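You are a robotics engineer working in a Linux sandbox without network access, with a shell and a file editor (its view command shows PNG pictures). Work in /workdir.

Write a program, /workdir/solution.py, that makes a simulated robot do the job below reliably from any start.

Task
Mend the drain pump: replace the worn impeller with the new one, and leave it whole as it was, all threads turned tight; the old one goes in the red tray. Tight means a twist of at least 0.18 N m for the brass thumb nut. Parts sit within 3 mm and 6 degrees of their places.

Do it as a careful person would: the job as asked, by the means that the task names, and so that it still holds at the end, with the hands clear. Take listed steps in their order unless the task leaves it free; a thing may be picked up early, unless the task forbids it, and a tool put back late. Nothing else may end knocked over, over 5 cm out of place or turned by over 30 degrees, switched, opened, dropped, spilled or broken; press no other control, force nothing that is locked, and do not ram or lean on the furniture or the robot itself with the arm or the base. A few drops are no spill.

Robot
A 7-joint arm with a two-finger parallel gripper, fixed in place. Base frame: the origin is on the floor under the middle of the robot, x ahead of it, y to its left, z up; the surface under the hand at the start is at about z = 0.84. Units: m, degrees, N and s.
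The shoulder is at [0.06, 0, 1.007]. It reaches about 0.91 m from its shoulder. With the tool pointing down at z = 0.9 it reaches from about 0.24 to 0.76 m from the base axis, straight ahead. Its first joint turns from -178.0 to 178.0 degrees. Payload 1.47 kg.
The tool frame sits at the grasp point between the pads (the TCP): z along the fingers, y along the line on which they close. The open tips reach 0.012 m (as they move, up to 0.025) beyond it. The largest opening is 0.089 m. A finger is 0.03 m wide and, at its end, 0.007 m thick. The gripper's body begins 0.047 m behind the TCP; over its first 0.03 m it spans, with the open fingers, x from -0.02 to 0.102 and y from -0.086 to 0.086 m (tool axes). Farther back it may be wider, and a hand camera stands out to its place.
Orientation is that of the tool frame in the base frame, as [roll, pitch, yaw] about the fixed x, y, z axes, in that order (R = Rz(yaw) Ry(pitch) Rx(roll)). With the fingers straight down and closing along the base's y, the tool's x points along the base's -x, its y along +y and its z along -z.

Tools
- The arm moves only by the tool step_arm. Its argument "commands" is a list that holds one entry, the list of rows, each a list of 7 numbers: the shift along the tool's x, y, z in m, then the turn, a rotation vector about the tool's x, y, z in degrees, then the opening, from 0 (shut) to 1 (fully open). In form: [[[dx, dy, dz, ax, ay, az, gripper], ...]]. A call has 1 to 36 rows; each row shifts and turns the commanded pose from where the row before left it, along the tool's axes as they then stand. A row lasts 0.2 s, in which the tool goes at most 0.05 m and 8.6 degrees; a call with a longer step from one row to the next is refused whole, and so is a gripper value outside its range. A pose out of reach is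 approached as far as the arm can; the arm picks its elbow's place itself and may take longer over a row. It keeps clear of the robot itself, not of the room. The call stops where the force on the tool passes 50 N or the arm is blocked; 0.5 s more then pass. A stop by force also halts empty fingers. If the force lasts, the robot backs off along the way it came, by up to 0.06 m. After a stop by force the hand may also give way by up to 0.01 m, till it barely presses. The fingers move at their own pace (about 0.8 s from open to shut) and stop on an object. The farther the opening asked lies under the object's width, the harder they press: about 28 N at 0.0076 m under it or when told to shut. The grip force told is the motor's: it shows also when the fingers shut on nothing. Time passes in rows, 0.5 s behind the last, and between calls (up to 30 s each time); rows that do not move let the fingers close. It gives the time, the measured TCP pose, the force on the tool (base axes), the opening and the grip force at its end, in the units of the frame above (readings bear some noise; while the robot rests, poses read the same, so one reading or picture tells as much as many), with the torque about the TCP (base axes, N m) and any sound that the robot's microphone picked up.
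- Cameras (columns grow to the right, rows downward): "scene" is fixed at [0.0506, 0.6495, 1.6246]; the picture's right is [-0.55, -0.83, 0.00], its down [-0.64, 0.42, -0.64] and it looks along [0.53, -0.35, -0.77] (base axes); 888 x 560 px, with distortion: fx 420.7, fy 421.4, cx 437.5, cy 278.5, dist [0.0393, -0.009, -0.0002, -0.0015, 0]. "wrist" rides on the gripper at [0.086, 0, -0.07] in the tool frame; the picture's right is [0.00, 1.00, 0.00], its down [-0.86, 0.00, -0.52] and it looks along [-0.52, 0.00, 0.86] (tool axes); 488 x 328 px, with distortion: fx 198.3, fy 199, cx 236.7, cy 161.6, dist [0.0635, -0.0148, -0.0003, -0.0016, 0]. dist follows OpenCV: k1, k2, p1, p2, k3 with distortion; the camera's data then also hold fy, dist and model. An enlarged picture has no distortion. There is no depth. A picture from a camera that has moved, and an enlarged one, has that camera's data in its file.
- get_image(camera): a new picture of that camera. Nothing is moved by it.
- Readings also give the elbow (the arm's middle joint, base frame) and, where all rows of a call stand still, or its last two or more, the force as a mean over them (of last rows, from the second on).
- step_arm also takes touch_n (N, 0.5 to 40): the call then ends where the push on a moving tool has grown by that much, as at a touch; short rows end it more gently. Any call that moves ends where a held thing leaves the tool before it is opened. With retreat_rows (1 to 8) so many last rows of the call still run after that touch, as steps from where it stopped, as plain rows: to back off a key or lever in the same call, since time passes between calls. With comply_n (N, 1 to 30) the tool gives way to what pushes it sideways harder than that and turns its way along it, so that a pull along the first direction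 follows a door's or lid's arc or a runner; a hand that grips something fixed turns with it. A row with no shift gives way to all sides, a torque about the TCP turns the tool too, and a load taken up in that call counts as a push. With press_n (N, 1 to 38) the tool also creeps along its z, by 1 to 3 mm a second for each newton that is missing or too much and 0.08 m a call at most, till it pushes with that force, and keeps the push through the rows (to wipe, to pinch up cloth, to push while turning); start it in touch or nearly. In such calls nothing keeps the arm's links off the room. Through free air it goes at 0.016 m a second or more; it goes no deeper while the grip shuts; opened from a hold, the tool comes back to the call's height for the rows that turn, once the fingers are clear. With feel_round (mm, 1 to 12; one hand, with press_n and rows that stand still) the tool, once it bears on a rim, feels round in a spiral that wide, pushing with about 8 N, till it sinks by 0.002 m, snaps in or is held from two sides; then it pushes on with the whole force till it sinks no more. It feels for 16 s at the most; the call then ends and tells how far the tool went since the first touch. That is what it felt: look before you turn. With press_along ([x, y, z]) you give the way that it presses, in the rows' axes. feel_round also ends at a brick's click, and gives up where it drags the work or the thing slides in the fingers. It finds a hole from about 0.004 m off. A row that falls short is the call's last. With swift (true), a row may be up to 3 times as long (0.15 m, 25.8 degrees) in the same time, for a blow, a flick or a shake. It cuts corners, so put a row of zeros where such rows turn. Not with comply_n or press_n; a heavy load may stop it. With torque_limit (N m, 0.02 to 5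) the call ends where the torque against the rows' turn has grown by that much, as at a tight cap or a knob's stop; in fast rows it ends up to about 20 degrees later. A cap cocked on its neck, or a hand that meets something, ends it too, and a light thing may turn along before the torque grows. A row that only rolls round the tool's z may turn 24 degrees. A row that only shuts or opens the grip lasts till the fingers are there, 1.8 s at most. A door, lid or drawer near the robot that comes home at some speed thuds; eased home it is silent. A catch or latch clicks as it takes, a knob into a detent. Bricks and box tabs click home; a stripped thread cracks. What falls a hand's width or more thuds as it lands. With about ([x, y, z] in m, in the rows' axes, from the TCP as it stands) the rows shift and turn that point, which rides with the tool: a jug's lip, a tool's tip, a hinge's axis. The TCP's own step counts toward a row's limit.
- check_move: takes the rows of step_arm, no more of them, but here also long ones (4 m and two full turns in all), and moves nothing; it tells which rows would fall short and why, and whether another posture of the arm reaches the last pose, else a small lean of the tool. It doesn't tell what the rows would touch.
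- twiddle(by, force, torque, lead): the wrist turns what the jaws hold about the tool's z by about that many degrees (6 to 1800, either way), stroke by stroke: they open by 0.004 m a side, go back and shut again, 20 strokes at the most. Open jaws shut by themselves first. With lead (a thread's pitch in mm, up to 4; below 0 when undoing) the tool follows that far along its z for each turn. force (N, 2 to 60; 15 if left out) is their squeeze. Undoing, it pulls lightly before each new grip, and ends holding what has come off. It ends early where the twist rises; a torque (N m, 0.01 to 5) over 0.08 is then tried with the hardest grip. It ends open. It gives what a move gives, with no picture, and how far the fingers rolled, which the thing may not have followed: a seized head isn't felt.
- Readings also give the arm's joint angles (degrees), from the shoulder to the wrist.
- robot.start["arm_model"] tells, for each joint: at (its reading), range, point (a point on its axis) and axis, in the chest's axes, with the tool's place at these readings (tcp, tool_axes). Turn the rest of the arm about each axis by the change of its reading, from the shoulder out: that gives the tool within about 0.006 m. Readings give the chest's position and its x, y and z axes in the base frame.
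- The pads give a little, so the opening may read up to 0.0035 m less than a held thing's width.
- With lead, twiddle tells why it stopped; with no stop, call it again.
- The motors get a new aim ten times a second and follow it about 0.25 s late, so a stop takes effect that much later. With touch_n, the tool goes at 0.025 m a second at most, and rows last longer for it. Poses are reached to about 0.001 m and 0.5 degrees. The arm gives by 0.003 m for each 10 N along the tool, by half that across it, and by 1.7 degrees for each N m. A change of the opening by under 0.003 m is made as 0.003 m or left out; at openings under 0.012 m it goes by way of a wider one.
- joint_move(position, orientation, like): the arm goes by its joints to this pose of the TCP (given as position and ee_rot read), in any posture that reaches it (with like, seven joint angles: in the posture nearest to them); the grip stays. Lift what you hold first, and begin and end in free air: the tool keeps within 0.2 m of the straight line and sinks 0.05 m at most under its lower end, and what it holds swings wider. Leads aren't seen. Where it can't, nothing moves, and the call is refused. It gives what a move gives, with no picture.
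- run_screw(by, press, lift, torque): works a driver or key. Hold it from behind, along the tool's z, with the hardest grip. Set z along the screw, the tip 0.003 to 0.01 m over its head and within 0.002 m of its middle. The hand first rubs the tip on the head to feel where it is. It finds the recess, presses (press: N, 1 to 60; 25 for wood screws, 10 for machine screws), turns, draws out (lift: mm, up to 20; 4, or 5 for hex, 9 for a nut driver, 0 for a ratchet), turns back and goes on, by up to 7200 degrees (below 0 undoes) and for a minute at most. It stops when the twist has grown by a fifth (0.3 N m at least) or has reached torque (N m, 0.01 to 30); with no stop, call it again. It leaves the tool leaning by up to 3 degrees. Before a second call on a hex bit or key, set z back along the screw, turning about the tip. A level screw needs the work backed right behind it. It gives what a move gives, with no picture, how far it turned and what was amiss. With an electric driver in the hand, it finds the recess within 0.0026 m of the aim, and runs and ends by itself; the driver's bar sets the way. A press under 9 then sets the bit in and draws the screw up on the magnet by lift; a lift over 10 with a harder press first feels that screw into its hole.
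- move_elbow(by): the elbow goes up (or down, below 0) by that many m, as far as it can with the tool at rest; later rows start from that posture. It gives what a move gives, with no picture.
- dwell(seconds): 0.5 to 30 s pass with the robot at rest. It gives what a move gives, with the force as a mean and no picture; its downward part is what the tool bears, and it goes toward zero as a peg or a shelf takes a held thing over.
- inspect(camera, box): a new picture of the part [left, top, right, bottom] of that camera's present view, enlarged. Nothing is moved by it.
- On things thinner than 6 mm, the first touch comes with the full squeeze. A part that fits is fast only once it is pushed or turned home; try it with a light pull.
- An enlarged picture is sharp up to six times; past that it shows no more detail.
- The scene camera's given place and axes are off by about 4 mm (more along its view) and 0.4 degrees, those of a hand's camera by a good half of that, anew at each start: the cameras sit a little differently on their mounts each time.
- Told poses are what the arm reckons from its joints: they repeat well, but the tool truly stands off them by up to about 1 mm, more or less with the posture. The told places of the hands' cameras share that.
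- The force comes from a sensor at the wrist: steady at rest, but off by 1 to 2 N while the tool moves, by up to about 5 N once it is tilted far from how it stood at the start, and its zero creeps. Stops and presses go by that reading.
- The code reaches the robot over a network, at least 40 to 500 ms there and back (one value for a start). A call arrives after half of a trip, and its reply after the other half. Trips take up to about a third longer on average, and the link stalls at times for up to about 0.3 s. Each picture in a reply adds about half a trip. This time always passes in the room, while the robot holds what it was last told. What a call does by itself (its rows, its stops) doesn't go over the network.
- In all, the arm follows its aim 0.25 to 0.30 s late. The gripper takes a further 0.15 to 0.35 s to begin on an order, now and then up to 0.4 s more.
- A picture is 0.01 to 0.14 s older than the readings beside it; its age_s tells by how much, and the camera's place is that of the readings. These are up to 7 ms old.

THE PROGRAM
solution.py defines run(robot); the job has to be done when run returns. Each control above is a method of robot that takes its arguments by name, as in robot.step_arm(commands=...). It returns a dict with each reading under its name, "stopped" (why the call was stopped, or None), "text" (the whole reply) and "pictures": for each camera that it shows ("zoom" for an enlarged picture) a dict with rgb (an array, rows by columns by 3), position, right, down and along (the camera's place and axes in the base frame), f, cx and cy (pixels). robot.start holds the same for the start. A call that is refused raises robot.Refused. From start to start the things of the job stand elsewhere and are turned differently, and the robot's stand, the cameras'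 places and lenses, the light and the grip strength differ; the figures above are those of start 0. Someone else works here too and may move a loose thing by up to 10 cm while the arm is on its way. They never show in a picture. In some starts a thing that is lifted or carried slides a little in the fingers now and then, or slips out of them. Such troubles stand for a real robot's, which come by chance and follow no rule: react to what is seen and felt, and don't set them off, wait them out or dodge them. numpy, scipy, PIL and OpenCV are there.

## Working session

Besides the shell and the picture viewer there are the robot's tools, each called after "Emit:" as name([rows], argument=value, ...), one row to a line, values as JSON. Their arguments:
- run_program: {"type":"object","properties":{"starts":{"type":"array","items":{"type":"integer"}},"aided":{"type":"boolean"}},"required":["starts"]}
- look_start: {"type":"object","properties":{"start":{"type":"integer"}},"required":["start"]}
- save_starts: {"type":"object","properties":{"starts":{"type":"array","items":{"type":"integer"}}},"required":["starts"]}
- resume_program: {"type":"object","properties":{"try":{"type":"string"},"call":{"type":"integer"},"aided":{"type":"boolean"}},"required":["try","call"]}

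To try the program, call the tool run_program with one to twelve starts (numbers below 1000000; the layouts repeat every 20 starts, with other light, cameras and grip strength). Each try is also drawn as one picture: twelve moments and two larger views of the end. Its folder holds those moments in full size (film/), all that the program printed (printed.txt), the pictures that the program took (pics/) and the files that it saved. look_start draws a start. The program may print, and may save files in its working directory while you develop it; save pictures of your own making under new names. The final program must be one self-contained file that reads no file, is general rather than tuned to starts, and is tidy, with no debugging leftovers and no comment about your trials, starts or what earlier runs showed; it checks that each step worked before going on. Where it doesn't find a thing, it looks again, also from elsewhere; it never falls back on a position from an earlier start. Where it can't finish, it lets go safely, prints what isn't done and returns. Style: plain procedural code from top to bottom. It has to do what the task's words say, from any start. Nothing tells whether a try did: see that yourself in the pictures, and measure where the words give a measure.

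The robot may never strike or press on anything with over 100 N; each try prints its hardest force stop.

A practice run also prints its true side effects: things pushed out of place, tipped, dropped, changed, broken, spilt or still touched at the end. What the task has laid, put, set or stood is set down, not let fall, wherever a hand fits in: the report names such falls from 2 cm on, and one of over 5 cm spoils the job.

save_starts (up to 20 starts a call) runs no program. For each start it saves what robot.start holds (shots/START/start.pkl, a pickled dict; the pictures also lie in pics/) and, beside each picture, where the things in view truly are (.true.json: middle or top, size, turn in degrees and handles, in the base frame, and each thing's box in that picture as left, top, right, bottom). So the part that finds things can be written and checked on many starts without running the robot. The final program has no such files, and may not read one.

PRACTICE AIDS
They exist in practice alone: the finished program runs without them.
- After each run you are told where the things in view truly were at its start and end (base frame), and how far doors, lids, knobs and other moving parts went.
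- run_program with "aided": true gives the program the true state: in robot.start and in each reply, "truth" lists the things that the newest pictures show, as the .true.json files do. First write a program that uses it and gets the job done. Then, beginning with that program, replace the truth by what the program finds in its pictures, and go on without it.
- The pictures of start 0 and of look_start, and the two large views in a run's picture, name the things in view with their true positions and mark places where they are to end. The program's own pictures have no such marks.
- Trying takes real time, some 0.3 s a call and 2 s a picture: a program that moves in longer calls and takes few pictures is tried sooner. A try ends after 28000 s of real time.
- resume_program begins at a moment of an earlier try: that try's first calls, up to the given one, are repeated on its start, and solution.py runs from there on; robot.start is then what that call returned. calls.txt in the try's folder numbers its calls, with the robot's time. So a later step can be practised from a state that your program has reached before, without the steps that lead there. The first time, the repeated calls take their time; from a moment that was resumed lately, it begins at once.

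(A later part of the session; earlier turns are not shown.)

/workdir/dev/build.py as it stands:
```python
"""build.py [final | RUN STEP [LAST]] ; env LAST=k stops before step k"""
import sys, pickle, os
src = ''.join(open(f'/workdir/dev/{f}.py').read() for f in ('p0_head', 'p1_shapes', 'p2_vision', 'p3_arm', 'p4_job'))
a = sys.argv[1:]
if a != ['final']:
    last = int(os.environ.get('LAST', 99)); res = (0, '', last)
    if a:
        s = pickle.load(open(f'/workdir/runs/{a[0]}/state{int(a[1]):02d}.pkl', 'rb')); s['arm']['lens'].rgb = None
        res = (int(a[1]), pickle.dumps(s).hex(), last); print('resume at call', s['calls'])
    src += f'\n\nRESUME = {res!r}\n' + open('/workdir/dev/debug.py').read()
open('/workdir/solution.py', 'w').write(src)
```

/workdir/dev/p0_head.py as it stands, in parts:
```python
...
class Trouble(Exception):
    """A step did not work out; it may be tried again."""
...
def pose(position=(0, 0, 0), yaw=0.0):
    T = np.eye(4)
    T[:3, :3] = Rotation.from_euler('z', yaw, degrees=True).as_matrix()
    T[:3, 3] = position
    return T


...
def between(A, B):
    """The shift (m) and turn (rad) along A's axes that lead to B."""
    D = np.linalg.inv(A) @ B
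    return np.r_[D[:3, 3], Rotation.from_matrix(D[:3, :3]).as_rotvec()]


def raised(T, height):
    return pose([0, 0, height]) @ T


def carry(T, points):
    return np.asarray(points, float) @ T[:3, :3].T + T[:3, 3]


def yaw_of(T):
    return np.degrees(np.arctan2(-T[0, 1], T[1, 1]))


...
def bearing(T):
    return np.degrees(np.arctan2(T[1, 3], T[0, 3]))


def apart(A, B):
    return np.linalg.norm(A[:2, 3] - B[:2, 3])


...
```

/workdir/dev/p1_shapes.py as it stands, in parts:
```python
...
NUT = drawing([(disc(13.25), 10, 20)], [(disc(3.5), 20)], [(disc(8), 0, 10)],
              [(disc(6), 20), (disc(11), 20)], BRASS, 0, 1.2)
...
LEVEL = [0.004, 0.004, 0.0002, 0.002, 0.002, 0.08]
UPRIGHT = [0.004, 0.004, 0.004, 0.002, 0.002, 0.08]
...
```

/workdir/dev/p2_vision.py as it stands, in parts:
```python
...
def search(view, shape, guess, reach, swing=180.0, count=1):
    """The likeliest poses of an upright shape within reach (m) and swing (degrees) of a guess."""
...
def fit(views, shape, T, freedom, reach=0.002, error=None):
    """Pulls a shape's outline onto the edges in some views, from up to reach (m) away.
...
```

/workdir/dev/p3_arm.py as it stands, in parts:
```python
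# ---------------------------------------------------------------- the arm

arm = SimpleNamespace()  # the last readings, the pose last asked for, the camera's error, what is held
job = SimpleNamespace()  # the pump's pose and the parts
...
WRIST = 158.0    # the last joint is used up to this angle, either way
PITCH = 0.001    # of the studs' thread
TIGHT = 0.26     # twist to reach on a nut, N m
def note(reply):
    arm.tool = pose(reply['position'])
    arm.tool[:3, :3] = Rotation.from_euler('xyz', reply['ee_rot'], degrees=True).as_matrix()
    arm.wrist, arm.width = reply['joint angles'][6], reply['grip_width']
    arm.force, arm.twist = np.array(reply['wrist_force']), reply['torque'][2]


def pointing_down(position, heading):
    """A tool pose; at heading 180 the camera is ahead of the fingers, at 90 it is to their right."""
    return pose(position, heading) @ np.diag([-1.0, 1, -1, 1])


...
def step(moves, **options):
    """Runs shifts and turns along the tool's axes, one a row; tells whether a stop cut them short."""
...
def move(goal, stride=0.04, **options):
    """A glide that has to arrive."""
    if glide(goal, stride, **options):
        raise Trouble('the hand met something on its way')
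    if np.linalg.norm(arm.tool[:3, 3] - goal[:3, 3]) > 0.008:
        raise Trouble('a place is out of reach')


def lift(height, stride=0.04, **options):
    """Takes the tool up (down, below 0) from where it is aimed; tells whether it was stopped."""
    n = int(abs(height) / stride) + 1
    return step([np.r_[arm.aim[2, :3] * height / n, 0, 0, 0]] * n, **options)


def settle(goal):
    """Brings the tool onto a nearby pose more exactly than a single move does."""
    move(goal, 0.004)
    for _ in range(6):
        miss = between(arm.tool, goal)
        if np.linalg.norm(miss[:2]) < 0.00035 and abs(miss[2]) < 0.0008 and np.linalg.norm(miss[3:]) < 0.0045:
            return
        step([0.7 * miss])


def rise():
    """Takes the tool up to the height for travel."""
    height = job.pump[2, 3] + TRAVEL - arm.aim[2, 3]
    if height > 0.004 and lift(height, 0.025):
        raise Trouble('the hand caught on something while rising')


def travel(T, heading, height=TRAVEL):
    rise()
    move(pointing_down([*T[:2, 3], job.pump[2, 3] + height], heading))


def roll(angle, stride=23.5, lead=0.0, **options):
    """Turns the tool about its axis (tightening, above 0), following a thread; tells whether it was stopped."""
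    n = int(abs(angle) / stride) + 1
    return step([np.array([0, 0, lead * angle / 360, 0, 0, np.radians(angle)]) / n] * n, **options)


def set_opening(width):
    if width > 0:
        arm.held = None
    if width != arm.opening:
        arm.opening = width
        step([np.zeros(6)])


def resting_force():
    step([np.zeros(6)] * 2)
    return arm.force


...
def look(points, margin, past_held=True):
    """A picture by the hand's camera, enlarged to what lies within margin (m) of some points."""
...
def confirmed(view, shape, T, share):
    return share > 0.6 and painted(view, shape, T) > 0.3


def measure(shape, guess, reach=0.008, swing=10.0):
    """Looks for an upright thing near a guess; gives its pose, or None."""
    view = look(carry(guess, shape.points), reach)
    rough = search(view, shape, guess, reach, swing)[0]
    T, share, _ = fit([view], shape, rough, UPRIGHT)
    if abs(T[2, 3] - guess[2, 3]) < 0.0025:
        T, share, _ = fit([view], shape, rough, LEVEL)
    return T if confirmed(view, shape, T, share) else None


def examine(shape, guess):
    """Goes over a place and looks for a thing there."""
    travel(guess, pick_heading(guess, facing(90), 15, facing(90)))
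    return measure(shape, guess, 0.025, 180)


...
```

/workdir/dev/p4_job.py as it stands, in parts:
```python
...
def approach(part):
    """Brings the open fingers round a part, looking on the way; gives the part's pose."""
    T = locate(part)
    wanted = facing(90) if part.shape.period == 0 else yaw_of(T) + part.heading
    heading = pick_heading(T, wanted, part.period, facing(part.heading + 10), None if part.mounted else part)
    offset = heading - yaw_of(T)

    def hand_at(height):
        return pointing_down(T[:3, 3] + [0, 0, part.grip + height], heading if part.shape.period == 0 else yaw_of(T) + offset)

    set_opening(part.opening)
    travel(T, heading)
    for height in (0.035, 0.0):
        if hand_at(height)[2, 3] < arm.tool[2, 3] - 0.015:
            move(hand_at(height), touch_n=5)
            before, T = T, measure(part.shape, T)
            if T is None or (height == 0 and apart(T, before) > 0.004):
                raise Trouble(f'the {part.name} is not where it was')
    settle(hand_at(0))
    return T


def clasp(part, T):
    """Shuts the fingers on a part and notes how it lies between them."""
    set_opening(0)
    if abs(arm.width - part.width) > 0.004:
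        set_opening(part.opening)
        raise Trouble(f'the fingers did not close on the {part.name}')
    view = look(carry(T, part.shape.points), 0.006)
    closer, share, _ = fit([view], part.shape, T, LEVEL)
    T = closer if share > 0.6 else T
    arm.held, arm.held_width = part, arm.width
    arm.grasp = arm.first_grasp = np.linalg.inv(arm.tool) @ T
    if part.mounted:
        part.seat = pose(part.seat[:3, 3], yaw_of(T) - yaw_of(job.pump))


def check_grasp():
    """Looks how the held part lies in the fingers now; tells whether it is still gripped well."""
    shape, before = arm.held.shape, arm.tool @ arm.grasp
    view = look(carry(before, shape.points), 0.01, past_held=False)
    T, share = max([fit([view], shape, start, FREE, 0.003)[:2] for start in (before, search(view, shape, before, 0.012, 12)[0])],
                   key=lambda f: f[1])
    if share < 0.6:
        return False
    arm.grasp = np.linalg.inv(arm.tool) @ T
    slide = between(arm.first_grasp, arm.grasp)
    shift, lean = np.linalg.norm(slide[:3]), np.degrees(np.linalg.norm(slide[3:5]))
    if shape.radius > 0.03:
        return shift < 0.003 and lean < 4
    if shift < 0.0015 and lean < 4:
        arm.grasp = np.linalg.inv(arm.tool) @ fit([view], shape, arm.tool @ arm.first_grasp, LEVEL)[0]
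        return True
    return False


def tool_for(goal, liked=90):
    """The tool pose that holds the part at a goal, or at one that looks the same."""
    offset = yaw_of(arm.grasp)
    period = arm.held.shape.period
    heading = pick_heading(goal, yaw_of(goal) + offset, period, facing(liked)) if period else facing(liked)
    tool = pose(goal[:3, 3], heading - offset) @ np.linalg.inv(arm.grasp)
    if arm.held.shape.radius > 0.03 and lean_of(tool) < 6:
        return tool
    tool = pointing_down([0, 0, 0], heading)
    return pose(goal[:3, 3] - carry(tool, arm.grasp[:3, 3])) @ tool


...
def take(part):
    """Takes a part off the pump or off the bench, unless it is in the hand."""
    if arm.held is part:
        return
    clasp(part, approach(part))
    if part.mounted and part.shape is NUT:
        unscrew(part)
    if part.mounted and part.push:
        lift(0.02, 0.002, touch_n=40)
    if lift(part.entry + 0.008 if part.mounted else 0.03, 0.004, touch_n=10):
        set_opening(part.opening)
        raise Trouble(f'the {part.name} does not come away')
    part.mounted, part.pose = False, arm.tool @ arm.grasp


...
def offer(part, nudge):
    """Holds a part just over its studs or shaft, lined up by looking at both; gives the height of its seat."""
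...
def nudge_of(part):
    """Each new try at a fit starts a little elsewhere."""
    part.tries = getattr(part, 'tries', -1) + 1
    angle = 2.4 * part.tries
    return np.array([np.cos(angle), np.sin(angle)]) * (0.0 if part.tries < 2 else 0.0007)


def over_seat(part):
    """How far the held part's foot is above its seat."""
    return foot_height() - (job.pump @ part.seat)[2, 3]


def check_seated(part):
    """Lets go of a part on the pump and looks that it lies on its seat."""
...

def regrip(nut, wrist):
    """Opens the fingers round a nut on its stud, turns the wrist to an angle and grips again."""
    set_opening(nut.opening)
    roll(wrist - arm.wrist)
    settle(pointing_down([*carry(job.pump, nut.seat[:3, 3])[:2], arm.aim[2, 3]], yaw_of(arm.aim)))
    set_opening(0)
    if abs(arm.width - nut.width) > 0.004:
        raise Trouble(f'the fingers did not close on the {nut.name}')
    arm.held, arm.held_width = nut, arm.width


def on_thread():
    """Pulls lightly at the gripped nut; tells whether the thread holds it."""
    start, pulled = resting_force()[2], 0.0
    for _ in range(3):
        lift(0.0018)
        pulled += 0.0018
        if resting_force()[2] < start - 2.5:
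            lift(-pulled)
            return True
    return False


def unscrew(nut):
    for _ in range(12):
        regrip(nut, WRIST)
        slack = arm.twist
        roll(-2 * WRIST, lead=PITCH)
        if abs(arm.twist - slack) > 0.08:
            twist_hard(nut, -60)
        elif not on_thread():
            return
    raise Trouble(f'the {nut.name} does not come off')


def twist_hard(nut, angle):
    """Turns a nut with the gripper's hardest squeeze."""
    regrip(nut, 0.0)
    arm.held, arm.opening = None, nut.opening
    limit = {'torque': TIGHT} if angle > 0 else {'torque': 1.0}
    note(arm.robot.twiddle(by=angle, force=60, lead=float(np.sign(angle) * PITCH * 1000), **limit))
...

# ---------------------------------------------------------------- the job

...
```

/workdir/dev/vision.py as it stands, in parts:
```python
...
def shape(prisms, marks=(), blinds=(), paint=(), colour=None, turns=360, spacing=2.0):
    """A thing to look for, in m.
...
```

```bash
cd /workdir; cut -c1-230 runs/013_start0/log.txt | grep -v "   \. step" ; cut -c1-200 runs/013_start0/log.txt | sed -n '30,75p'
```

```text
   0    0.0 STEP 0 survey [] cpu 0
   1    0.0   fit motor U (591.7 161.6 836.9 | -0.2 l0.1) q0.88 p0.98 TRUE [0.58, 0.17] [0.84, 0.969] y0.0 t0 
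   1    0.0   fit motor U (591.7 136.4 837.4 | 0.0 l0.0) q0.39 p0.67 TRUE [0.58, 0.17] [0.84, 0.969] y0.0 t0 
   1    0.0   fit motor U (596.4 185.5 840.5 | 8.1 l0.0) q0.45 p0.59 TRUE [0.58, 0.17] [0.84, 0.969] y0.0 t0 
   1    0.0   fit motor U (880.8 -277.1 840.8 | 59.5 l0.0) q0.46 p0.59 TRUE [0.58, 0.17] [0.84, 0.969] y0.0 t0 
   2    5.7    . join 0  p [591.9, 162.1, 1160.2] q7 17.5 F [0.0, 0.0, -0.2] Tz 0.0 w 0.0887  
   3    5.7   fit motor U (579.0 167.8 839.1 | -0.1 l0.0) q0.78 p0.94 TRUE [0.58, 0.17] [0.84, 0.969] y0.0 t0 
   3    5.7   fit motor L (579.2 167.7 839.9 | -0.1 l0.1) q0.77 p0.94 TRUE [0.58, 0.17] [0.84, 0.969] y0.0 t0 
  16   32.4   fit motor L (579.6 169.8 839.6 | -0.2 l0.1) q0.76 p1.00 TRUE [0.58, 0.17] [0.84, 0.969] y0.0 t0 [-2.1 -0.2  0.7  2.   0.4  1.3]
  16   32.4   fit motor L (579.6 169.7 839.6 | -0.2 l0.2) q0.74 p1.00 TRUE [0.58, 0.17] [0.84, 0.969] y0.0 t0 [-2.1 -0.1  0.7  2.2  0.5  1.3]
  16   32.4 STEP 1 park ['left nut'] cpu 3
  18   34.1   fit motor U (579.7 170.0 839.6 | -0.2 l0.1) q0.93 p0.92 TRUE [0.58, 0.17] [0.84, 0.969] y0.0 t0 
  18   34.1   fit motor L (579.7 170.0 839.6 | -0.2 l0.1) q0.93 p0.92 TRUE [0.58, 0.17] [0.84, 0.969] y0.0 t0 
  19   34.1   fit nut U (579.7 215.4 965.1 | -0.1 l0.1) q0.94 p1.00 TRUE [0.58, 0.218] [0.963, 0.983] y0.0 t0 
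  23   39.4   fit nut U (580.0 216.6 964.1 | -0.2 l0.1) q1.00 p1.00 TRUE [0.58, 0.218] [0.963, 0.983] y0.0 t0 
  23   39.4   fit nut L (580.1 216.0 964.8 | -0.2 l0.1) q1.00 p1.00 TRUE [0.58, 0.218] [0.963, 0.983] y0.0 t0 
  28   43.6   fit nut L (580.3 216.0 964.7 | -0.2 l0.1) q0.97 p1.00 TRUE [0.58, 0.218] [0.963, 0.983] y0.0 t0 
 136  202.5   fit nut F (439.8 239.8 867.8 | -15.2 l2.7) q1.00 p1.00 TRUE [0.44, 0.242] [0.866, 0.886] y135.0 t0 
 136  202.5   fit nut F (439.3 241.3 866.7 | -15.1 l2.4) q0.99 p1.00 TRUE [0.44, 0.242] [0.866, 0.886] y135.0 t0 
 136  202.5  grasp left nut False (2.5 0.1 34.2 | 105.1 l2.9) slide [ 0.6 -2.6 -1.4] [-2.5 -0.8 -0. ]
 141  209.9   fit nut U (439.5 243.6 841.5 | -15.2 l0.0) q1.00 p1.00 TRUE [0.44, 0.245] [0.84, 0.86] y135.0 t0 
 141  209.9   fit nut L (439.3 244.7 839.8 | -15.2 l0.0) q0.99 p1.00 TRUE [0.44, 0.245] [0.84, 0.86] y135.0 t0 
  24   40.5    . step 1  p [579.5, 216.5, 998.7] q7 97.7 F [-0.1, 0.2, 0.0] Tz 0.0 w 0.0367  
  25   41.4    . step 1  p [580.3, 215.6, 997.4] q7 97.6 F [-0.3, 0.1, 0.0] Tz 0.0 w 0.0367  
  26   42.3    . step 1  p [580.3, 215.7, 997.3] q7 97.3 F [0.1, 0.1, -0.1] Tz 0.0 w 0.0367  
  27   43.6    . step 1  p [580.4, 215.8, 997.5] q7 97.3 F [-0.4, -0.2, 0.3] Tz 0.0 w 0.0259  ['mean force: [0.21, 0.08, 0.2]']
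  28   43.6   fit nut L (580.3 216.0 964.7 | -0.2 l0.1) q0.97 p1.00 TRUE [0.58, 0.218] [0.963, 0.983] y0.0 t0 
  29   45.2    . step 1  p [580.4, 215.8, 997.4] q7 97.3 F [0.0, -0.1, 0.0] Tz 0.0 w 0.0376  ['mean force: [0.18, 0.03, 0.06]']
  30   46.4    . step 3  p [580.4, 215.7, 997.7] q7 156.7 F [0.0, 0.2, 0.0] Tz 0.0 w 0.0376  
  31   47.3    . step 1  p [579.6, 217.8, 998.2] q7 157.2 F [-0.1, -0.2, -0.1] Tz 0.01 w 0.0376  
  32   48.2    . step 1  p [580.2, 218.6, 997.6] q7 157.0 F [-0.1, -0.1, 0.1] Tz 0.01 w 0.0376  
  33   49.1    . step 1  p [579.9, 218.1, 997.3] q7 157.0 F [0.1, 0.1, -0.2] Tz 0.0 w 0.0376  
  34   50.0    . step 1  p [579.8, 218.1, 997.5] q7 157.3 F [-0.1, 0.2, 0.0] Tz 0.0 w 0.0376  
  35   50.9    . step 1  p [579.7, 218.3, 997.1] q7 156.8 F [-0.1, 0.1, 0.1] Tz 0.0 w 0.0376  
  36   51.8    . step 1  p [579.7, 218.2, 997.2] q7 156.8 F [0.0, 0.2, -0.1] Tz 0.0 w 0.0376  
  37   52.6    . step 1  p [580.1, 218.3, 997.0] q7 157.8 F [0.1, 0.1, -0.2] Tz 0.0 w 0.0376  
  38   54.1    . step 1  p [580.1, 218.7, 997.5] q7 157.8 F [-1.6, 0.6, 0.5] Tz 0.06 w 0.0259  ['mean force: [-0.73, 0.36, 0.27]']
  39   57.7    . step 14  p [580.0, 218.3, 998.4] q7 -150.7 F [-0.8, 0.3, -1.0] Tz -0.02 w 0.0259  
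  40   59.8    . step 2  p [580.0, 218.3, 998.4] q7 -150.8 F [0.3, 0.4, -3.6] Tz 0.02 w 0.0259  ['mean force: [-0.19, 0.23, -1.69]']
  41   60.6    . step 1  p [580.0, 218.3, 998.4] q7 -150.8 F [0.1, 0.3, -6.3] Tz 0.01 w 0.0259  
  42   61.7    . step 2  p [580.0, 218.3, 998.4] q7 -150.8 F [-0.5, -0.1, -7.2] Tz 0.02 w 0.0259  ['mean force: [-0.22, 0.11, -6.9]']
  43   62.6    . step 1  p [580.0, 218.3, 998.4] q7 -150.8 F [-1.1, -0.4, -5.4] Tz 0.03 w 0.0259  
  44   65.1    . step 1  p [580.0, 218.3, 997.4] q7 -150.7 F [-0.2, 0.1, 0.0] Tz 0.01 w 0.0376  ['mean force: [-0.44, -0.05, -0.61]']
  45   68.6    . step 14  p [580.2, 219.0, 999.2] q7 150.4 F [-0.2, 0.5, 0.0] Tz 0.01 w 0.0376  
  46   69.5    . step 1  p [579.5, 218.0, 999.5] q7 150.3 F [-0.4, -0.2, -0.2] Tz 0.0 w 0.0376  
  47   70.4    . step 1  p [579.7, 218.1, 998.6] q7 150.2 F [-0.2, 0.1, 0.2] Tz 0.0 w 0.0376  
  48   71.3    . step 1  p [579.7, 218.1, 998.6] q7 150.2 F [0.0, 0.2, -0.1] Tz 0.0 w 0.0376  
  49   72.5    . step 1  p [580.1, 217.9, 997.2] q7 150.4 F [-0.3, 0.0, -0.2] Tz 0.0 w 0.0376  
  50   73.3    . step 1  p [580.2, 218.4, 998.7] q7 150.4 F [0.0, 0.1, 0.2] Tz 0.0 w 0.0376  
  51   74.6    . step 1  p [580.0, 218.6, 998.8] q7 150.4 F [-0.7, 0.5, 0.4] Tz 0.0 w 0.0268  ['mean force: [-0.32, 0.22, 0.2]']
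  52   78.1    . step 14  p [580.1, 218.4, 1000.0] q7 -157.7 F [-0.2, -0.1, 0.2] Tz 0.02 w 0.0268  
  53   79.2    . step 2  p [580.1, 218.4, 1000.0] q7 -157.6 F [-0.1, 0.0, 0.2] Tz 0.02 w 0.0268  ['mean force: [-0.15, -0.04, 0.11]']
  54   80.0    . step 1  p [580.1, 218.4, 1000.0] q7 -157.6 F [0.6, 0.3, -4.2] Tz 0.02 w 0.0268  
  55   81.1    . step 2  p [580.1, 218.4, 1000.0] q7 -157.6 F [0.0, -0.2, -5.5] Tz 0.02 w 0.0268  ['mean force: [0.16, 0.16, -5.01]']
  56   82.0    . step 1  p [580.1, 218.4, 1000.0] q7 -157.6 F [-1.1, -0.6, -1.8] Tz 0.02 w 0.0268  
  57   83.3    . step 1  p [580.3, 218.5, 1000.7] q7 -157.6 F [-0.1, 0.1, -0.1] Tz 0.0 w 0.0367  ['mean force: [-0.38, -0.12, -0.36]']
  58   86.8    . step 14  p [580.0, 218.4, 1000.2] q7 150.2 F [0.0, 0.0, 0.0] Tz 0.01 w 0.0367  
  59   87.7    . step 1  p [580.1, 218.4, 1000.5] q7 149.9 F [-0.1, 0.2, 0.2] Tz 0.01 w 0.0367  
  60   89.1    . step 1  p [580.2, 218.5, 1000.3] q7 149.8 F [-0.6, -0.2, 0.2] Tz -0.01 w 0.0265  ['mean force: [-0.61, -0.13, 0.24]']
  61   92.8    . step 14  p [579.9, 218.4, 1001.4] q7 -157.6 F [0.2, 0.2, -0.1] Tz -0.03 w 0.0265  
  62   93.9    . step 2  p [580.0, 218.4, 1001.4] q7 -157.6 F [-0.2, 0.0, 0.0] Tz 0.0 w 0.0265  ['mean force: [-0.11, -0.11, 0.07]']
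  63   94.8    . step 1  p [580.0, 218.4, 1001.4] q7 -157.6 F [0.6, 0.4, -3.8] Tz 0.0 w 0.0265  
  64   95.8    . step 2  p [580.0, 218.4, 1001.4] q7 -157.5 F [0.0, 0.1, -5.2] Tz -0.02 w 0.0265  ['mean force: [0.26, 0.27, -4.76]']
  65   96.7    . step 1  p [580.0, 218.4, 1001.4] q7 -157.5 F [-0.9, -0.4, -1.9] Tz -0.02 w 0.0265  
  66   98.2    . step 1  p [580.2, 218.6, 1001.7] q7 -157.5 F [-0.1, 0.1, 0.3] Tz -0.01 w 0.0364  ['mean force: [-0.33, -0.04, -0.31]']
  67  101.7    . step 14  p [580.8, 217.9, 1001.4] q7 149.7 F [-0.3, 0.1, 0.1] Tz 0.0 w 0.0364  
  68  102.6    . step 1  p [580.7, 218.4, 1001.1] q7 149.5 F [-0.2, 0.0, 0.2] Tz 0.01 w 0.0364  ['mean force: [-0.11, 0.14, 0.18]']
  69  103.5    . step 1  p [580.7, 218.5, 1001.2] q7 149.4 F [-0.1, 0.2, 0.1] Tz 0.01 w 0.0364  
```

```bash
cd /workdir/dev; python - <<'E'
def sub(f,a,b,new):
    s=open(f).read(); i=s.index(a); j=s.index(b,i+1); open(f,'w').write(s[:i]+new+s[j:])
sub('p3_arm.py','def settle(','def rise(','''def settle(goal, tolerance=0.00035):
    """Brings the tool onto a nearby pose more exactly than a single move does."""
    move(goal, 0.004)
    for _ in range(6):
        miss = between(arm.tool, goal)
        if np.linalg.norm(miss * [1, 1, 0.3, 0.05, 0.05, 0.05]) < tolerance:
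            return
        step([0.7 * miss])


''')
sub('p3_arm.py','def resting_force(','# ------','')
sub('p3_arm.py','def measure(','def examine(','''def recognise(view, shape, guess, reach, swing):
    """The pose of an upright thing near a guess, or None; it keeps its height unless that is plainly off."""
    rough = search(view, shape, guess, reach, swing)[0]
    T, share, _ = fit([view], shape, rough, UPRIGHT)
    if abs(T[2, 3] - guess[2, 3]) < 0.0045:
        T, share, _ = fit([view], shape, rough, LEVEL)
    return T if confirmed(view, shape, T, share) else None


def measure(shape, guess, reach=0.008, swing=10.0):
    return recognise(look(carry(guess, shape.points), reach), shape, guess, reach, swing)


''')
sub('p4_job.py','    set_opening(part.opening)\n    travel(T, heading)','def clasp(','''    set_opening(part.opening)
    travel(T, heading)
    views = []
    for height in (0.06, 0.03, 0.0):
        if height < 0.05 or not part.mounted:
            move(hand_at(height), touch_n=5)
            views.append(look(carry(T, part.shape.points), 0.008))
            before, T = T, recognise(views[-1], part.shape, T, 0.008, 10)
            if T is None or (height == 0 and apart(T, before) > 0.004):
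                raise Trouble(f'the {part.name} is not where it was')
    from_all, share, _ = fit(views, part.shape, T, UPRIGHT)
    if share > 0.6 and abs(from_all[2, 3] - T[2, 3]) > 0.0018:
        T = from_all
    settle(hand_at(0))
    return T


''')
sub('p4_job.py','    arm.grasp = np.linalg.inv(arm.tool) @ T\n    slide','def tool_for(','''    arm.grasp = np.linalg.inv(arm.tool) @ T
    slide = between(arm.first_grasp, arm.grasp)
    if np.linalg.norm(slide[:3]) > 0.003 or np.linalg.norm(slide[3:5]) > 0.09:
        return False
    if shape.radius < 0.03:
        arm.grasp = np.linalg.inv(arm.tool) @ fit([view], shape, arm.tool @ arm.first_grasp, LEVEL)[0]
        return apart(arm.grasp, arm.first_grasp) < 0.001
    return True


''')
sub('p4_job.py','def regrip(','# ---------------------------------------------------------------- the job','''def regrip(nut, wrist):
    """Opens the fingers round a nut on its stud, turns the wrist to an angle and grips again."""
    set_opening(nut.opening)
    roll(wrist - arm.wrist)
    T = job.pump @ raised(nut.seat, nut.undone)
    settle(pointing_down(T[:3, 3] + [0, 0, nut.grip], yaw_of(arm.aim)), 0.0005)
    arm.idle_force, arm.idle_twist = arm.force, arm.twist
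    shut_on(nut)
    arm.grasp = arm.first_grasp = np.linalg.inv(arm.tool) @ T


def turn_nut(nut, angle, stride=23.5, **options):
    """Turns the gripped nut along its thread; tells whether the twist stopped it."""
    wrist = arm.wrist
    stopped = roll(angle, stride, PITCH, **options)
    nut.undone = max(0.0, nut.undone - PITCH * (arm.wrist - wrist) / 360)
    return stopped


def on_thread():
    """Pulls lightly at the gripped nut; tells whether the thread holds it."""
    for _ in range(3):
        step([np.array([0, 0, -0.0018, 0, 0, 0]), np.zeros(6), np.zeros(6)])
        if arm.force[2] < arm.idle_force[2] - 2.5:
            return True
    return False


def twist_hard(nut, angle, torque):
    """Turns a nut with the gripper's hardest squeeze."""
    regrip(nut, 0.0)
    arm.held, arm.opening = None, nut.width + 0.008
    note(arm.robot.twiddle(by=angle, force=60, torque=torque, lead=float(np.sign(angle) * PITCH * 1000)))
    arm.aim = arm.tool


def reach_nut(nut):
    """Brings the open fingers round a nut on its stud and notes how far it stands off its seat."""
    T = approach(nut)
    if not nut.mounted:
        raise Trouble(f'the {nut.name} is not on its stud')
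    nut.undone = max(0.0, T[2, 3] - (job.pump @ nut.seat)[2, 3])


def unscrew(nut):
    reach_nut(nut)
    for _ in range(12):
        regrip(nut, WRIST)
        turn_nut(nut, -2 * WRIST)
        if abs(arm.twist - arm.idle_twist) > 0.1:
            twist_hard(nut, -60, 1.0)
        elif not on_thread():
            return
    raise Trouble(f'the {nut.name} does not come off')


def start_nut(nut):
    """Sets a nut on its stud and turns it till the thread has caught."""
    goal = raised(offer(nut, nudge_of(nut)), 0.003)
    settle(tool_for(goal, bearing(goal) + 180 + WRIST - yaw_of(job.pump)))
    arm.idle_force = arm.force
    if not lift(-0.013, 0.001, touch_n=2.5):
        raise Trouble(f'the {nut.name} missed its stud')
    nut.undone = over_seat(nut)
    lift(-0.0007)
    turn_nut(nut, WRIST - arm.wrist, torque_limit=0.1)
    if not on_thread():
        raise Trouble(f'the {nut.name} did not catch the thread')
    nut.mounted = True


def screw_on(nut):
    if nut.mounted:
        reach_nut(nut)
    else:
        start_nut(nut)
    for _ in range(12):
        regrip(nut, -WRIST)
        if turn_nut(nut, 2 * WRIST, torque_limit=0.1):
            return check_seated(nut)
    raise Trouble(f'the {nut.name} turns without end')


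def tighten(nut):
    reach_nut(nut)
    for _ in range(4):
        regrip(nut, 60.0)
        turn_nut(nut, 40, 2.5, torque_limit=TIGHT)
        if arm.twist - arm.idle_twist > TIGHT - 0.04:
            return check_seated(nut)
        twist_hard(nut, 90, TIGHT)
    raise Trouble(f'the {nut.name} does not get tight')


''')
sub('p4_job.py','def clasp(','def check_grasp(','''def shut_on(part):
    set_opening(0)
    if abs(arm.width - part.width) > 0.004:
        set_opening(part.opening)
        raise Trouble(f'the fingers did not close on the {part.name}')
    arm.held, arm.held_width = part, arm.width


def clasp(part):
    """Grips a part and notes how it lies between the fingers."""
    T = approach(part)
    shut_on(part)
    closer, share, _ = fit([look(carry(T, part.shape.points), 0.006, past_held=False)], part.shape, T, LEVEL)
    T = closer if share > 0.6 else T
    arm.grasp = arm.first_grasp = np.linalg.inv(arm.tool) @ T
    if part.mounted:
        part.seat = pose(part.seat[:3, 3], yaw_of(T) - yaw_of(job.pump))


''')
s=open('p4_job.py').read()
s=s.replace('''    clasp(part, approach(part))
    if part.mounted and part.shape is NUT:
        unscrew(part)
''','''    if part.mounted and part.shape is NUT:
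        unscrew(part)
    else:
        clasp(part)
''')
s=s.replace('''    settle(tool_for(goal, bearing(goal) + 180 + WRIST - yaw_of(job.pump)))
''','''    roll(-WRIST - arm.wrist)
    settle(tool_for(goal, yaw_of(arm.aim) - yaw_of(job.pump)))
''')
open('p4_job.py','w').write(s)
E
python build.py
```

```text
(no output)
```

Emit:
run_program(starts=[0,5,13], aided=true)

```text
start 0: the program ran to its end; ended at 2385 s after 1427 calls; force stops 0; side effects: none; picture: runs/014_start0/film.png
truly, at the start (base frame, m): new impeller middle [0.56, 0.37, 0.852], turned -70.0 degrees; red pump gasket middle [0.58, 0.17, 0.921], turned -90.0 degrees; grey pump chamber middle [0.58, 0.168, 0.937], turned -90.0 degrees; cream wear plate middle [0.58, 0.17, 0.954], turned -90.0 degrees; blue pump cover middle [0.58, 0.17, 0.97], turned -90.0 degrees; brass thumb nut middle [0.58, 0.218, 0.973], turned -90.0 degrees; brass thumb nut middle [0.58, 0.122, 0.973], turned -90.0 degrees; pump scrap top [0.543, -0.032, 0.844], turned -70.0 degrees; red tray middle [0.543, -0.032, 0.852], turned -70.0 degrees; laundry card middle [0.53, -0.36, 0.84], turned -90.0 degrees; bag sealer arm middle [0.78, -0.307, 0.999], turned to -0.0 degrees (shut 0.0, open 24.0); lid middle [0.871, -0.199, 1.019], turned 101.0 degrees; bag sealer middle [0.715, -0.335, 0.89], turned -90.0 degrees; drain pump motor middle [0.58, 0.17, 0.905], turned -90.0 degrees
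truly, at the end (base frame, m): red pump gasket middle [0.579, 0.169, 0.921], turned -90.0 degrees; grey pump chamber middle [0.579, 0.168, 0.937], turned -90.0 degrees; cream wear plate middle [0.579, 0.17, 0.954], turned -90.0 degrees; blue pump cover middle [0.579, 0.17, 0.97], turned -89.0 degrees; brass thumb nut middle [0.578, 0.217, 0.973], turned 37.0 degrees; brass thumb nut middle [0.579, 0.121, 0.973], turned 60.0 degrees; worn impeller middle [0.543, -0.033, 0.852], turned -70.0 degrees; pump scrap top [0.543, -0.032, 0.844], turned -70.0 degrees; drain pump motor middle [0.579, 0.169, 0.905], turned -90.0 degrees; green spares tray middle [0.56, 0.37, 0.847], turned -90.0 degrees; red tray middle [0.543, -0.032, 0.852], turned -70.0 degrees; press stud middle [0.68, 0.47, 0.842], turned 90.0 degrees; sponge middle [0.83, 0.35, 0.856]; press stud middle [0.68, 0.505, 0.842], turned 90.0 degrees; drain pump leaflet middle [0.905, 0.072, 0.973], turned -90.0 degrees; press stud middle [0.68, 0.54, 0.842], turned 90.0 degrees
truly, parts that move: bag sealer arm turns from 0 (shut) to 24 (open) degrees: -0 at the start, -0 to -0 on the way, -0 at the end; spray bottle trigger turns from 0 (shut) to 20 (open) degrees: -0 at the start, -0 to -0 on the way, -0 at the end; stud press lever turns from 0 (shut) to 38 (open) degrees: -0 at the start, -0 to -0 on the way, -0 at the end; stud press ram slides from 0 (shut) to 46 (open) mm: -0 at the start, -0 to -0 on the way, -0 at the end
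Trouble: the left nut does not get tight.
Trouble: the left nut does not get tight.
Trouble: the left nut does not get tight.
Trouble: the left nut does not get tight.
Trouble: the left nut does not get tight.
Trouble: the left nut does not get tight.
Trouble: the left nut does not get tight.
Trouble: the left nut does not get tight.
Trouble: the left nut does not get tight.
Trouble: the left nut does not get tight.
Not done: tighten the left nut; tighten the right nut; check the pump.

start 5: the program ran to its end; ended at 579 s after 392 calls; force stops 0; side effects: pump worn on the floor; pump worn was dropped, not set down; picture: runs/014_start5/film.png
truly, at the start (base frame, m): new impeller middle [0.622, -0.17, 0.852], turned -115.0 degrees; red pump gasket middle [0.495, -0.325, 0.921], turned -135.0 degrees; grey pump chamber middle [0.493, -0.327, 0.937], turned -135.0 degrees; cream wear plate middle [0.495, -0.325, 0.954], turned -135.0 degrees; blue pump cover middle [0.495, -0.325, 0.97], turned -135.0 degrees; brass thumb nut middle [0.529, -0.291, 0.973], turned -135.0 degrees; brass thumb nut middle [0.461, -0.359, 0.973], turned -135.0 degrees; pump scrap top [0.352, -0.442, 0.844], turned -135.0 degrees; green spares tray middle [0.622, -0.17, 0.847], turned -135.0 degrees; drain pump motor middle [0.495, -0.325, 0.905], turned -135.0 degrees
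truly, at the end (base frame, m): new impeller middle [0.622, -0.17, 0.852], turned -115.0 degrees; red pump gasket middle [0.493, -0.324, 0.921], turned -135.0 degrees; grey pump chamber middle [0.437, -0.066, 0.853], turned -135.0 degrees; cream wear plate middle [0.323, -0.151, 0.843], turned -135.0 degrees; blue pump cover middle [0.237, -0.263, 0.853], turned -135.0 degrees; yellow shaft cap middle [0.411, -0.212, 0.846], turned -150.0 degrees; brass thumb nut middle [0.448, -0.175, 0.85], turned 13.0 degrees; brass thumb nut middle [0.331, -0.29, 0.85], turned 21.0 degrees; pump scrap top [0.352, -0.442, 0.844], turned -135.0 degrees; red tray middle [0.352, -0.442, 0.852], turned -135.0 degrees; bag sealer arm middle [0.299, -0.804, 0.999], turned to -0.0 degrees (shut 0.0, open 24.0); drain pump motor middle [0.493, -0.324, 0.905], turned -135.0 degrees; drain pump leaflet middle [0.655, -0.624, 0.973], turned -135.0 degrees; bag sealer middle [0.233, -0.778, 0.89], turned -135.0 degrees; laundry card middle [0.085, -0.665, 0.84], turned -135.0 degrees
truly, parts that move: bag sealer arm turns from 0 (shut) to 24 (open) degrees: -0 at the start, -0 to -0 on the way, -0 at the end
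Trouble: the worn impeller slipped out of the fingers.
Trouble: a place is out of reach.
Trouble: a place is out of reach.
Trouble: a place is out of reach.
Trouble: a place is out of reach.
Trouble: a place is out of reach.
Trouble: a place is out of reach.
Trouble: a place is out of reach.
Trouble: a place is out of reach.
Trouble: a place is out of reach.
Not done: put the worn impeller in the red tray; fit the new impeller; push on the cap; put back the chamber; put back the wear plate; put back the cover; screw on the left nut; screw on the right nut; tighten the left nut; tighten the right nut; check the pump.

start 13: the program ran to its end; ended at 2304 s after 1428 calls; force stops 0; side effects: none; picture: runs/014_start13/film.png
truly, at the start (base frame, m): new impeller middle [0.61, 0.27, 0.852], turned -70.0 degrees; red pump gasket middle [0.63, 0.07, 0.921], turned -90.0 degrees; grey pump chamber middle [0.63, 0.068, 0.937], turned -90.0 degrees; cream wear plate middle [0.63, 0.07, 0.954], turned -90.0 degrees; blue pump cover middle [0.63, 0.07, 0.97], turned -90.0 degrees; brass thumb nut middle [0.63, 0.118, 0.973], turned -90.0 degrees; brass thumb nut middle [0.63, 0.022, 0.973], turned -90.0 degrees; pump scrap top [0.622, -0.125, 0.844], turned -81.0 degrees; drain pump motor middle [0.63, 0.07, 0.905], turned -90.0 degrees
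truly, at the end (base frame, m): red pump gasket middle [0.628, 0.07, 0.921], turned -90.0 degrees; grey pump chamber middle [0.629, 0.067, 0.937], turned -90.0 degrees; cream wear plate middle [0.629, 0.07, 0.954], turned -90.0 degrees; blue pump cover middle [0.628, 0.07, 0.97], turned -90.0 degrees; brass thumb nut middle [0.628, 0.118, 0.973], turned 3.0 degrees; brass thumb nut middle [0.628, 0.022, 0.973], turned 58.0 degrees; worn impeller middle [0.624, -0.127, 0.852], turned -81.0 degrees; pump scrap top [0.622, -0.125, 0.844], turned -81.0 degrees; drain pump motor middle [0.628, 0.07, 0.905], turned -90.0 degrees; green spares tray middle [0.61, 0.27, 0.847], turned -90.0 degrees; red tray middle [0.622, -0.125, 0.852], turned -81.0 degrees; press stud middle [0.73, 0.37, 0.842], turned 90.0 degrees; sponge middle [0.88, 0.25, 0.856]; press stud middle [0.73, 0.405, 0.842], turned 90.0 degrees; drain pump leaflet middle [0.955, -0.028, 0.973], turned -90.0 degrees; press stud middle [0.73, 0.44, 0.842], turned 90.0 degrees
truly, parts that move: spray bottle trigger turns from 0 (shut) to 20 (open) degrees: -0 at the start, -0 to -0 on the way, -0 at the end; stud press lever turns from 0 (shut) to 38 (open) degrees: -0 at the start, -0 to -0 on the way, -0 at the end; bag sealer arm turns from 0 (shut) to 24 (open) degrees: -0 at the start, -0 to -0 on the way, -0 at the end; stud press ram slides from 0 (shut) to 46 (open) mm: -0 at the start, -0 to -0 on the way, -0 at the end
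Trouble: the left nut does not get tight.
Trouble: the left nut does not get tight.
Trouble: the left nut does not get tight.
Trouble: the left nut does not get tight.
Trouble: the left nut does not get tight.
Trouble: the left nut does not get tight.
Trouble: the left nut does not get tight.
Trouble: the left nut does not get tight.
Trouble: the left nut does not get tight.
Trouble: the left nut does not get tight.
Not done: tighten the left nut; tighten the right nut; check the pump.
```

```bash
cd /workdir; grep -E "STEP|TROUBLE|grasp " runs/014_start0/log.txt | cut -c1-170 | head -50; awk '/STEP 14/{f=1} f' runs/014_start0/log.txt | cut -c1-330 | sed -n '1,48p'
```

```text
   0    0.0 STEP 0 survey [] cpu 0
  16   32.8 STEP 1 park ['left nut'] cpu 3
  98  166.2  grasp left nut True (0.9 -0.2 32.7 | 51.3 l0.5) slide [-0.5 -0.2  0.2] [ 0.1 -0.   0.1]
 103  173.8 STEP 2 park ['right nut'] cpu 5
 177  301.4  grasp right nut True (0.5 -0.4 33.1 | 38.6 l0.2) slide [-0.2 -0.4  0.2] [ 0.1 -0.1  0. ]
 182  309.0 STEP 3 park ['cover'] cpu 6
 203  334.8  grasp cover True (0.4 -0.0 35.4 | 89.9 l0.4) slide [-0.5 -0.2 -0.2] [ 0.1  0.4 -0. ]
 208  342.6 STEP 4 park ['wear plate'] cpu 7
 234  375.7  grasp wear plate True (0.2 0.2 22.5 | 89.8 l0.3) slide [-0.3  0.  -0.1] [-0.1  0.2 -0.2]
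 239  383.6 STEP 5 park ['chamber'] cpu 8
 264  417.6  grasp chamber True (-0.7 -0.1 30.4 | 90.3 l0.6) slide [-0.1  0.6 -0.1] [ 0.4  0.  -0.4]
 269  425.4 STEP 6 park ['cap'] cpu 9
 291  455.9  grasp cap True (-0.1 -0.2 27.1 | 104.9 l0.3) slide [ 0.4 -0.2 -0.2] [ 0. -0. -0.]
 296  463.8 STEP 7 discard ['worn impeller'] cpu 10
 323  501.6  grasp worn impeller True (-0.2 -0.1 28.6 | 90.0 l0.3) slide [-0.   0.4  0.1] [0.1 0.  0.2]
 328  509.4 STEP 8 fit_impeller ['new impeller'] cpu 11
 355  547.9  grasp new impeller True (1.3 0.3 29.8 | 135.4 l0.2) slide [-0.2 -0.2  0.2] [-0. -0. -0.]
 379  584.3 STEP 9 push_on ['cap'] cpu 13
 405  615.3  grasp cap True (-0.5 0.3 26.5 | 119.3 l0.2) slide [-0.2 -0.1 -0. ] [-0.  0.  0.]
 424  646.2 STEP 10 slide_on ['chamber'] cpu 13
 450  679.0  grasp chamber True (0.8 0.1 30.0 | 89.8 l0.4) slide [-0.3 -0.3  0.1] [0.1 0.1 0.2]
 460  694.9 STEP 11 slide_on ['wear plate'] cpu 15
 486  727.4  grasp wear plate True (0.8 -0.3 21.4 | 90.2 l0.2) slide [ 0.4 -0.4  0.3] [-0.2  0.4  0.1]
 499  744.6 STEP 12 slide_on ['cover'] cpu 16
 525  779.8  grasp cover True (0.6 -0.2 34.6 | 90.4 l0.4) slide [ 0.  -0.2  0.1] [ 0.2  0.3 -0.5]
 538  795.6 STEP 13 screw_on ['left nut'] cpu 17
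 559  821.1  grasp left nut True (-0.1 -0.3 32.5 | 50.2 l0.3) slide [-0.  -0.3  0.4] [ 0.1 -0.   0.1]
 615  918.9 STEP 14 screw_on ['right nut'] cpu 18
 640  949.8  grasp right nut True (-1.0 0.1 33.1 | 52.8 l0.3) slide [0.5 0.4 0.2] [ 0.1 -0.   0.1]
 710 1059.5 STEP 15 tighten ['left nut'] cpu 19
 782 1189.7 TROUBLE the left nut does not get tight
 853 1342.4 TROUBLE the left nut does not get tight
 924 1468.5 TROUBLE the left nut does not get tight
1000 1599.8 TROUBLE the left nut does not get tight
1075 1728.8 TROUBLE the left nut does not get tight
1152 1860.5 TROUBLE the left nut does not get tight
1225 1989.7 TROUBLE the left nut does not get tight
1292 2125.6 TROUBLE the left nut does not get tight
1365 2253.7 TROUBLE the left nut does not get tight
1425 2381.8 TROUBLE the left nut does not get tight
1426 2383.5 STEP 16 rise [] cpu 26
 615  918.9 STEP 14 screw_on ['right nut'] cpu 18
 616  922.2    . step 12  p [439.9, 79.0, 1030.4] q7 99.0 F [-0.4, 0.3, 0.3] Tz 0.0 w 0.0367  
 617  922.2   fit nut U (439.8 77.8 842.9 | 51.6 l0.0) q0.93 p1.00 TRUE [0.44, 0.079] [0.84, 0.86] y149.0 t0 
 617  922.2   fit nut L (440.1 79.0 839.8 | 51.6 l0.0) q0.91 p1.00 TRUE [0.44, 0.079] [0.84, 0.86] y149.0 t0 
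 618  923.6    . step 2  p [439.9, 78.8, 1030.4] q7 84.3 F [-0.3, 0.4, 0.4] Tz 0.0 w 0.0367  
 619  928.1    . step 3 {'touch_n': 5} p [440.2, 79.1, 933.3] q7 84.4 F [-0.4, 0.4, 0.4] Tz 0.0 w 0.0367  
 620  928.1   fit nut U (440.4 78.2 841.2 | 51.7 l0.0) q1.00 p1.00 TRUE [0.44, 0.079] [0.84, 0.86] y149.0 t0 
 620  928.1   fit nut L (440.1 78.9 839.9 | 51.7 l0.1) q1.00 p1.00 TRUE [0.44, 0.079] [0.84, 0.86] y149.0 t0 
 621  930.3    . step 1 {'touch_n': 5} p [439.8, 79.0, 903.3] q7 84.7 F [-0.5, 0.1, 0.5] Tz 0.0 w 0.0367  
 622  930.3   fit nut U (440.2 78.0 841.1 | 51.8 l0.1) q1.00 p1.00 TRUE [0.44, 0.079] [0.84, 0.86] y149.0 t0 
 622  930.3   fit nut L (440.0 78.7 840.0 | 51.8 l0.1) q0.98 p1.00 TRUE [0.44, 0.079] [0.84, 0.86] y149.0 t0 
 623  932.4    . step 1 {'touch_n': 5} p [439.6, 78.7, 873.7] q7 85.1 F [-0.3, 0.3, 0.4] Tz 0.0 w 0.0367  
 624  932.4   fit nut U (440.1 77.9 840.8 | 52.0 l0.1) q1.00 p1.00 TRUE [0.44, 0.079] [0.84, 0.86] y149.0 t0 
 624  932.4   fit nut L (440.0 78.4 840.3 | 51.9 l0.2) q1.00 p1.00 TRUE [0.44, 0.079] [0.84, 0.86] y149.0 t0 
 624  932.4   fit nut U (440.1 78.7 840.2 | 52.2 l0.2) q0.97 p1.00 TRUE [0.44, 0.079] [0.84, 0.86] y149.0 t0 
 625  933.6    . step 1  p [439.7, 78.7, 873.9] q7 85.1 F [-0.3, 0.3, 0.3] Tz 0.01 w 0.0367  
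 626  934.5    . step 1  p [440.3, 78.1, 873.7] q7 85.1 F [-0.3, 0.4, 0.3] Tz 0.0 w 0.0367  
 627  935.3    . step 1  p [439.4, 78.9, 872.8] q7 85.6 F [-0.2, 0.4, 0.4] Tz 0.0 w 0.0367  
 628  936.2    . step 1  p [440.2, 78.1, 873.6] q7 85.6 F [-0.4, 0.3, 0.4] Tz 0.0 w 0.0367  
 629  937.1    . step 1  p [440.3, 77.9, 873.7] q7 85.5 F [-0.3, 0.3, 0.4] Tz 0.0 w 0.0367  
 630  938.0    . step 1  p [439.5, 78.4, 872.5] q7 84.7 F [-0.3, 0.3, 0.5] Tz -0.01 w 0.0367  
 631  938.9    . step 1  p [439.7, 78.5, 873.9] q7 85.1 F [-0.1, 0.3, 0.3] Tz 0.0 w 0.0367  
 632  940.3    . step 1  p [440.3, 78.1, 873.7] q7 85.0 F [-0.3, 0.2, 0.5] Tz 0.01 w 0.0259  ['mean force: [-0.27, 0.21, 0.39]']
 633  940.3   fit nut L (440.0 78.4 840.4 | 52.0 l0.2) q0.99 p1.00 TRUE [0.44, 0.08] [0.84, 0.86] y149.0 t0 
 634  942.9    . step 8 {'touch_n': 10} p [439.8, 78.3, 903.4] q7 84.6 F [-0.2, 0.2, -0.2] Tz -0.01 w 0.0259  
 635  944.7    . step 6  p [439.2, 78.4, 1030.2] q7 83.9 F [-0.5, 0.4, 0.0] Tz 0.0 w 0.0259  
 636  946.5    . step 5  p [577.6, 169.1, 1029.2] q7 111.3 F [-0.3, 0.3, -0.3] Tz 0.0 w 0.0259  
 637  946.5   fit motor U (578.9 170.1 839.1 | -0.1 l0.2) q0.92 p0.88 TRUE [0.579, 0.169] [0.84, 0.969] y0.0 t0 
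 637  946.5   fit motor L (578.9 170.1 839.4 | -0.1 l0.2) q0.92 p0.89 TRUE [0.579, 0.169] [0.84, 0.969] y0.0 t0 
 638  949.8    . step 2 {'touch_n': 4} p [578.7, 121.3, 1012.9] q7 105.2 F [-0.4, 0.4, -0.1] Tz 0.0 w 0.0259  
 639  949.8   fit motor U (578.7 170.5 839.0 | -0.1 l0.3) q0.93 p0.87 TRUE [0.579, 0.169] [0.84, 0.969] y0.0 t0 
 639  949.8   fit motor L (578.7 170.4 839.3 | -0.2 l0.3) q0.92 p0.88 TRUE [0.579, 0.169] [0.84, 0.969] y0.0 t0 
 640  949.8   fit nut F (578.6 120.8 981.0 | 37.3 l2.1) q0.97 p1.00 TRUE [0.579, 0.123] [0.98, 1.0] y134.0 t0 
 640  949.8   fit nut F (578.4 122.6 979.7 | 37.2 l1.5) q0.99 p1.00 TRUE [0.579, 0.123] [0.98, 1.0] y134.0 t0 
 640  949.8   fit nut L (578.6 122.2 979.8 | 37.2 l0.2) q0.99 p1.00 TRUE [0.579, 0.123] [0.98, 1.0] y134.0 t0 
 640  949.8  grasp right nut True (-1.0 0.1 33.1 | 52.8 l0.3) slide [0.5 0.4 0.2] [ 0.1 -0.   0.1]
 641  953.5    . step 12  p [578.8, 121.5, 1013.0] q7 -153.6 F [-0.1, 0.7, 0.0] Tz -0.01 w 0.0259  
 642  954.4    . step 1  p [577.7, 122.2, 1010.1] q7 -153.5 F [-0.4, 0.4, 0.0] Tz 0.0 w 0.0259  
 643  955.2    . step 1  p [577.8, 122.4, 1009.9] q7 -154.0 F [-0.2, 0.5, 0.0] Tz 0.0 w 0.0259  
 644  956.1    . step 1  p [577.8, 122.4, 1010.0] q7 -154.0 F [-0.3, 0.3, -0.1] Tz 0.0 w 0.0259  
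 645  957.1    . step 1  p [577.3, 121.4, 1010.2] q7 -153.9 F [-0.7, 1.0, -0.2] Tz 0.0 w 0.0259  
 646  958.0    . step 1  p [578.4, 121.8, 1009.4] q7 -154.0 F [-0.2, 0.4, -0.3] Tz 0.0 w 0.0259  
 647  959.0    . step 1  p [579.0, 122.3, 1011.1] q7 -153.2 F [-0.2, 0.1, -0.2] Tz 0.0 w 0.0259  
 648  959.9    . step 1  p [577.1, 121.7, 1009.3] q7 -154.1 F [-0.4, 0.4, -0.1] Tz 0.0 w 0.0259  
 649  962.6    . step 14 {'touch_n': 2.5} p [577.3, 121.8, 1002.2] q7 -154.0 F [-0.3, 0.3, 0.6] Tz 0.01 w 0.0259 STOP ["stopped in row 10: the force on the tool changed by as much as was asked; the commanded pose now lies on the row's line, as far along as the tool got"]
 650  963.5    . step 1  p [577.3, 121.8, 1002.2] q7 -154.0 F [-0.3, 0.2, 0.5] Tz 0.01 w 0.0259  
 651  967.0    . step 14 {'torque_limit': 0.1} p [577.5, 120.6, 1001.2] q7 153.3 F [0.0, -1.7, 2.4] Tz 0.01 w 0.0259  
 652  968.3    . step 3  p [577.5, 120.6, 1001.2] q7 153.2 F [0.7, -1.9, -0.1] Tz -0.01 w 0.0259  ['mean force: [0.78, -1.98, 0.08]']
```

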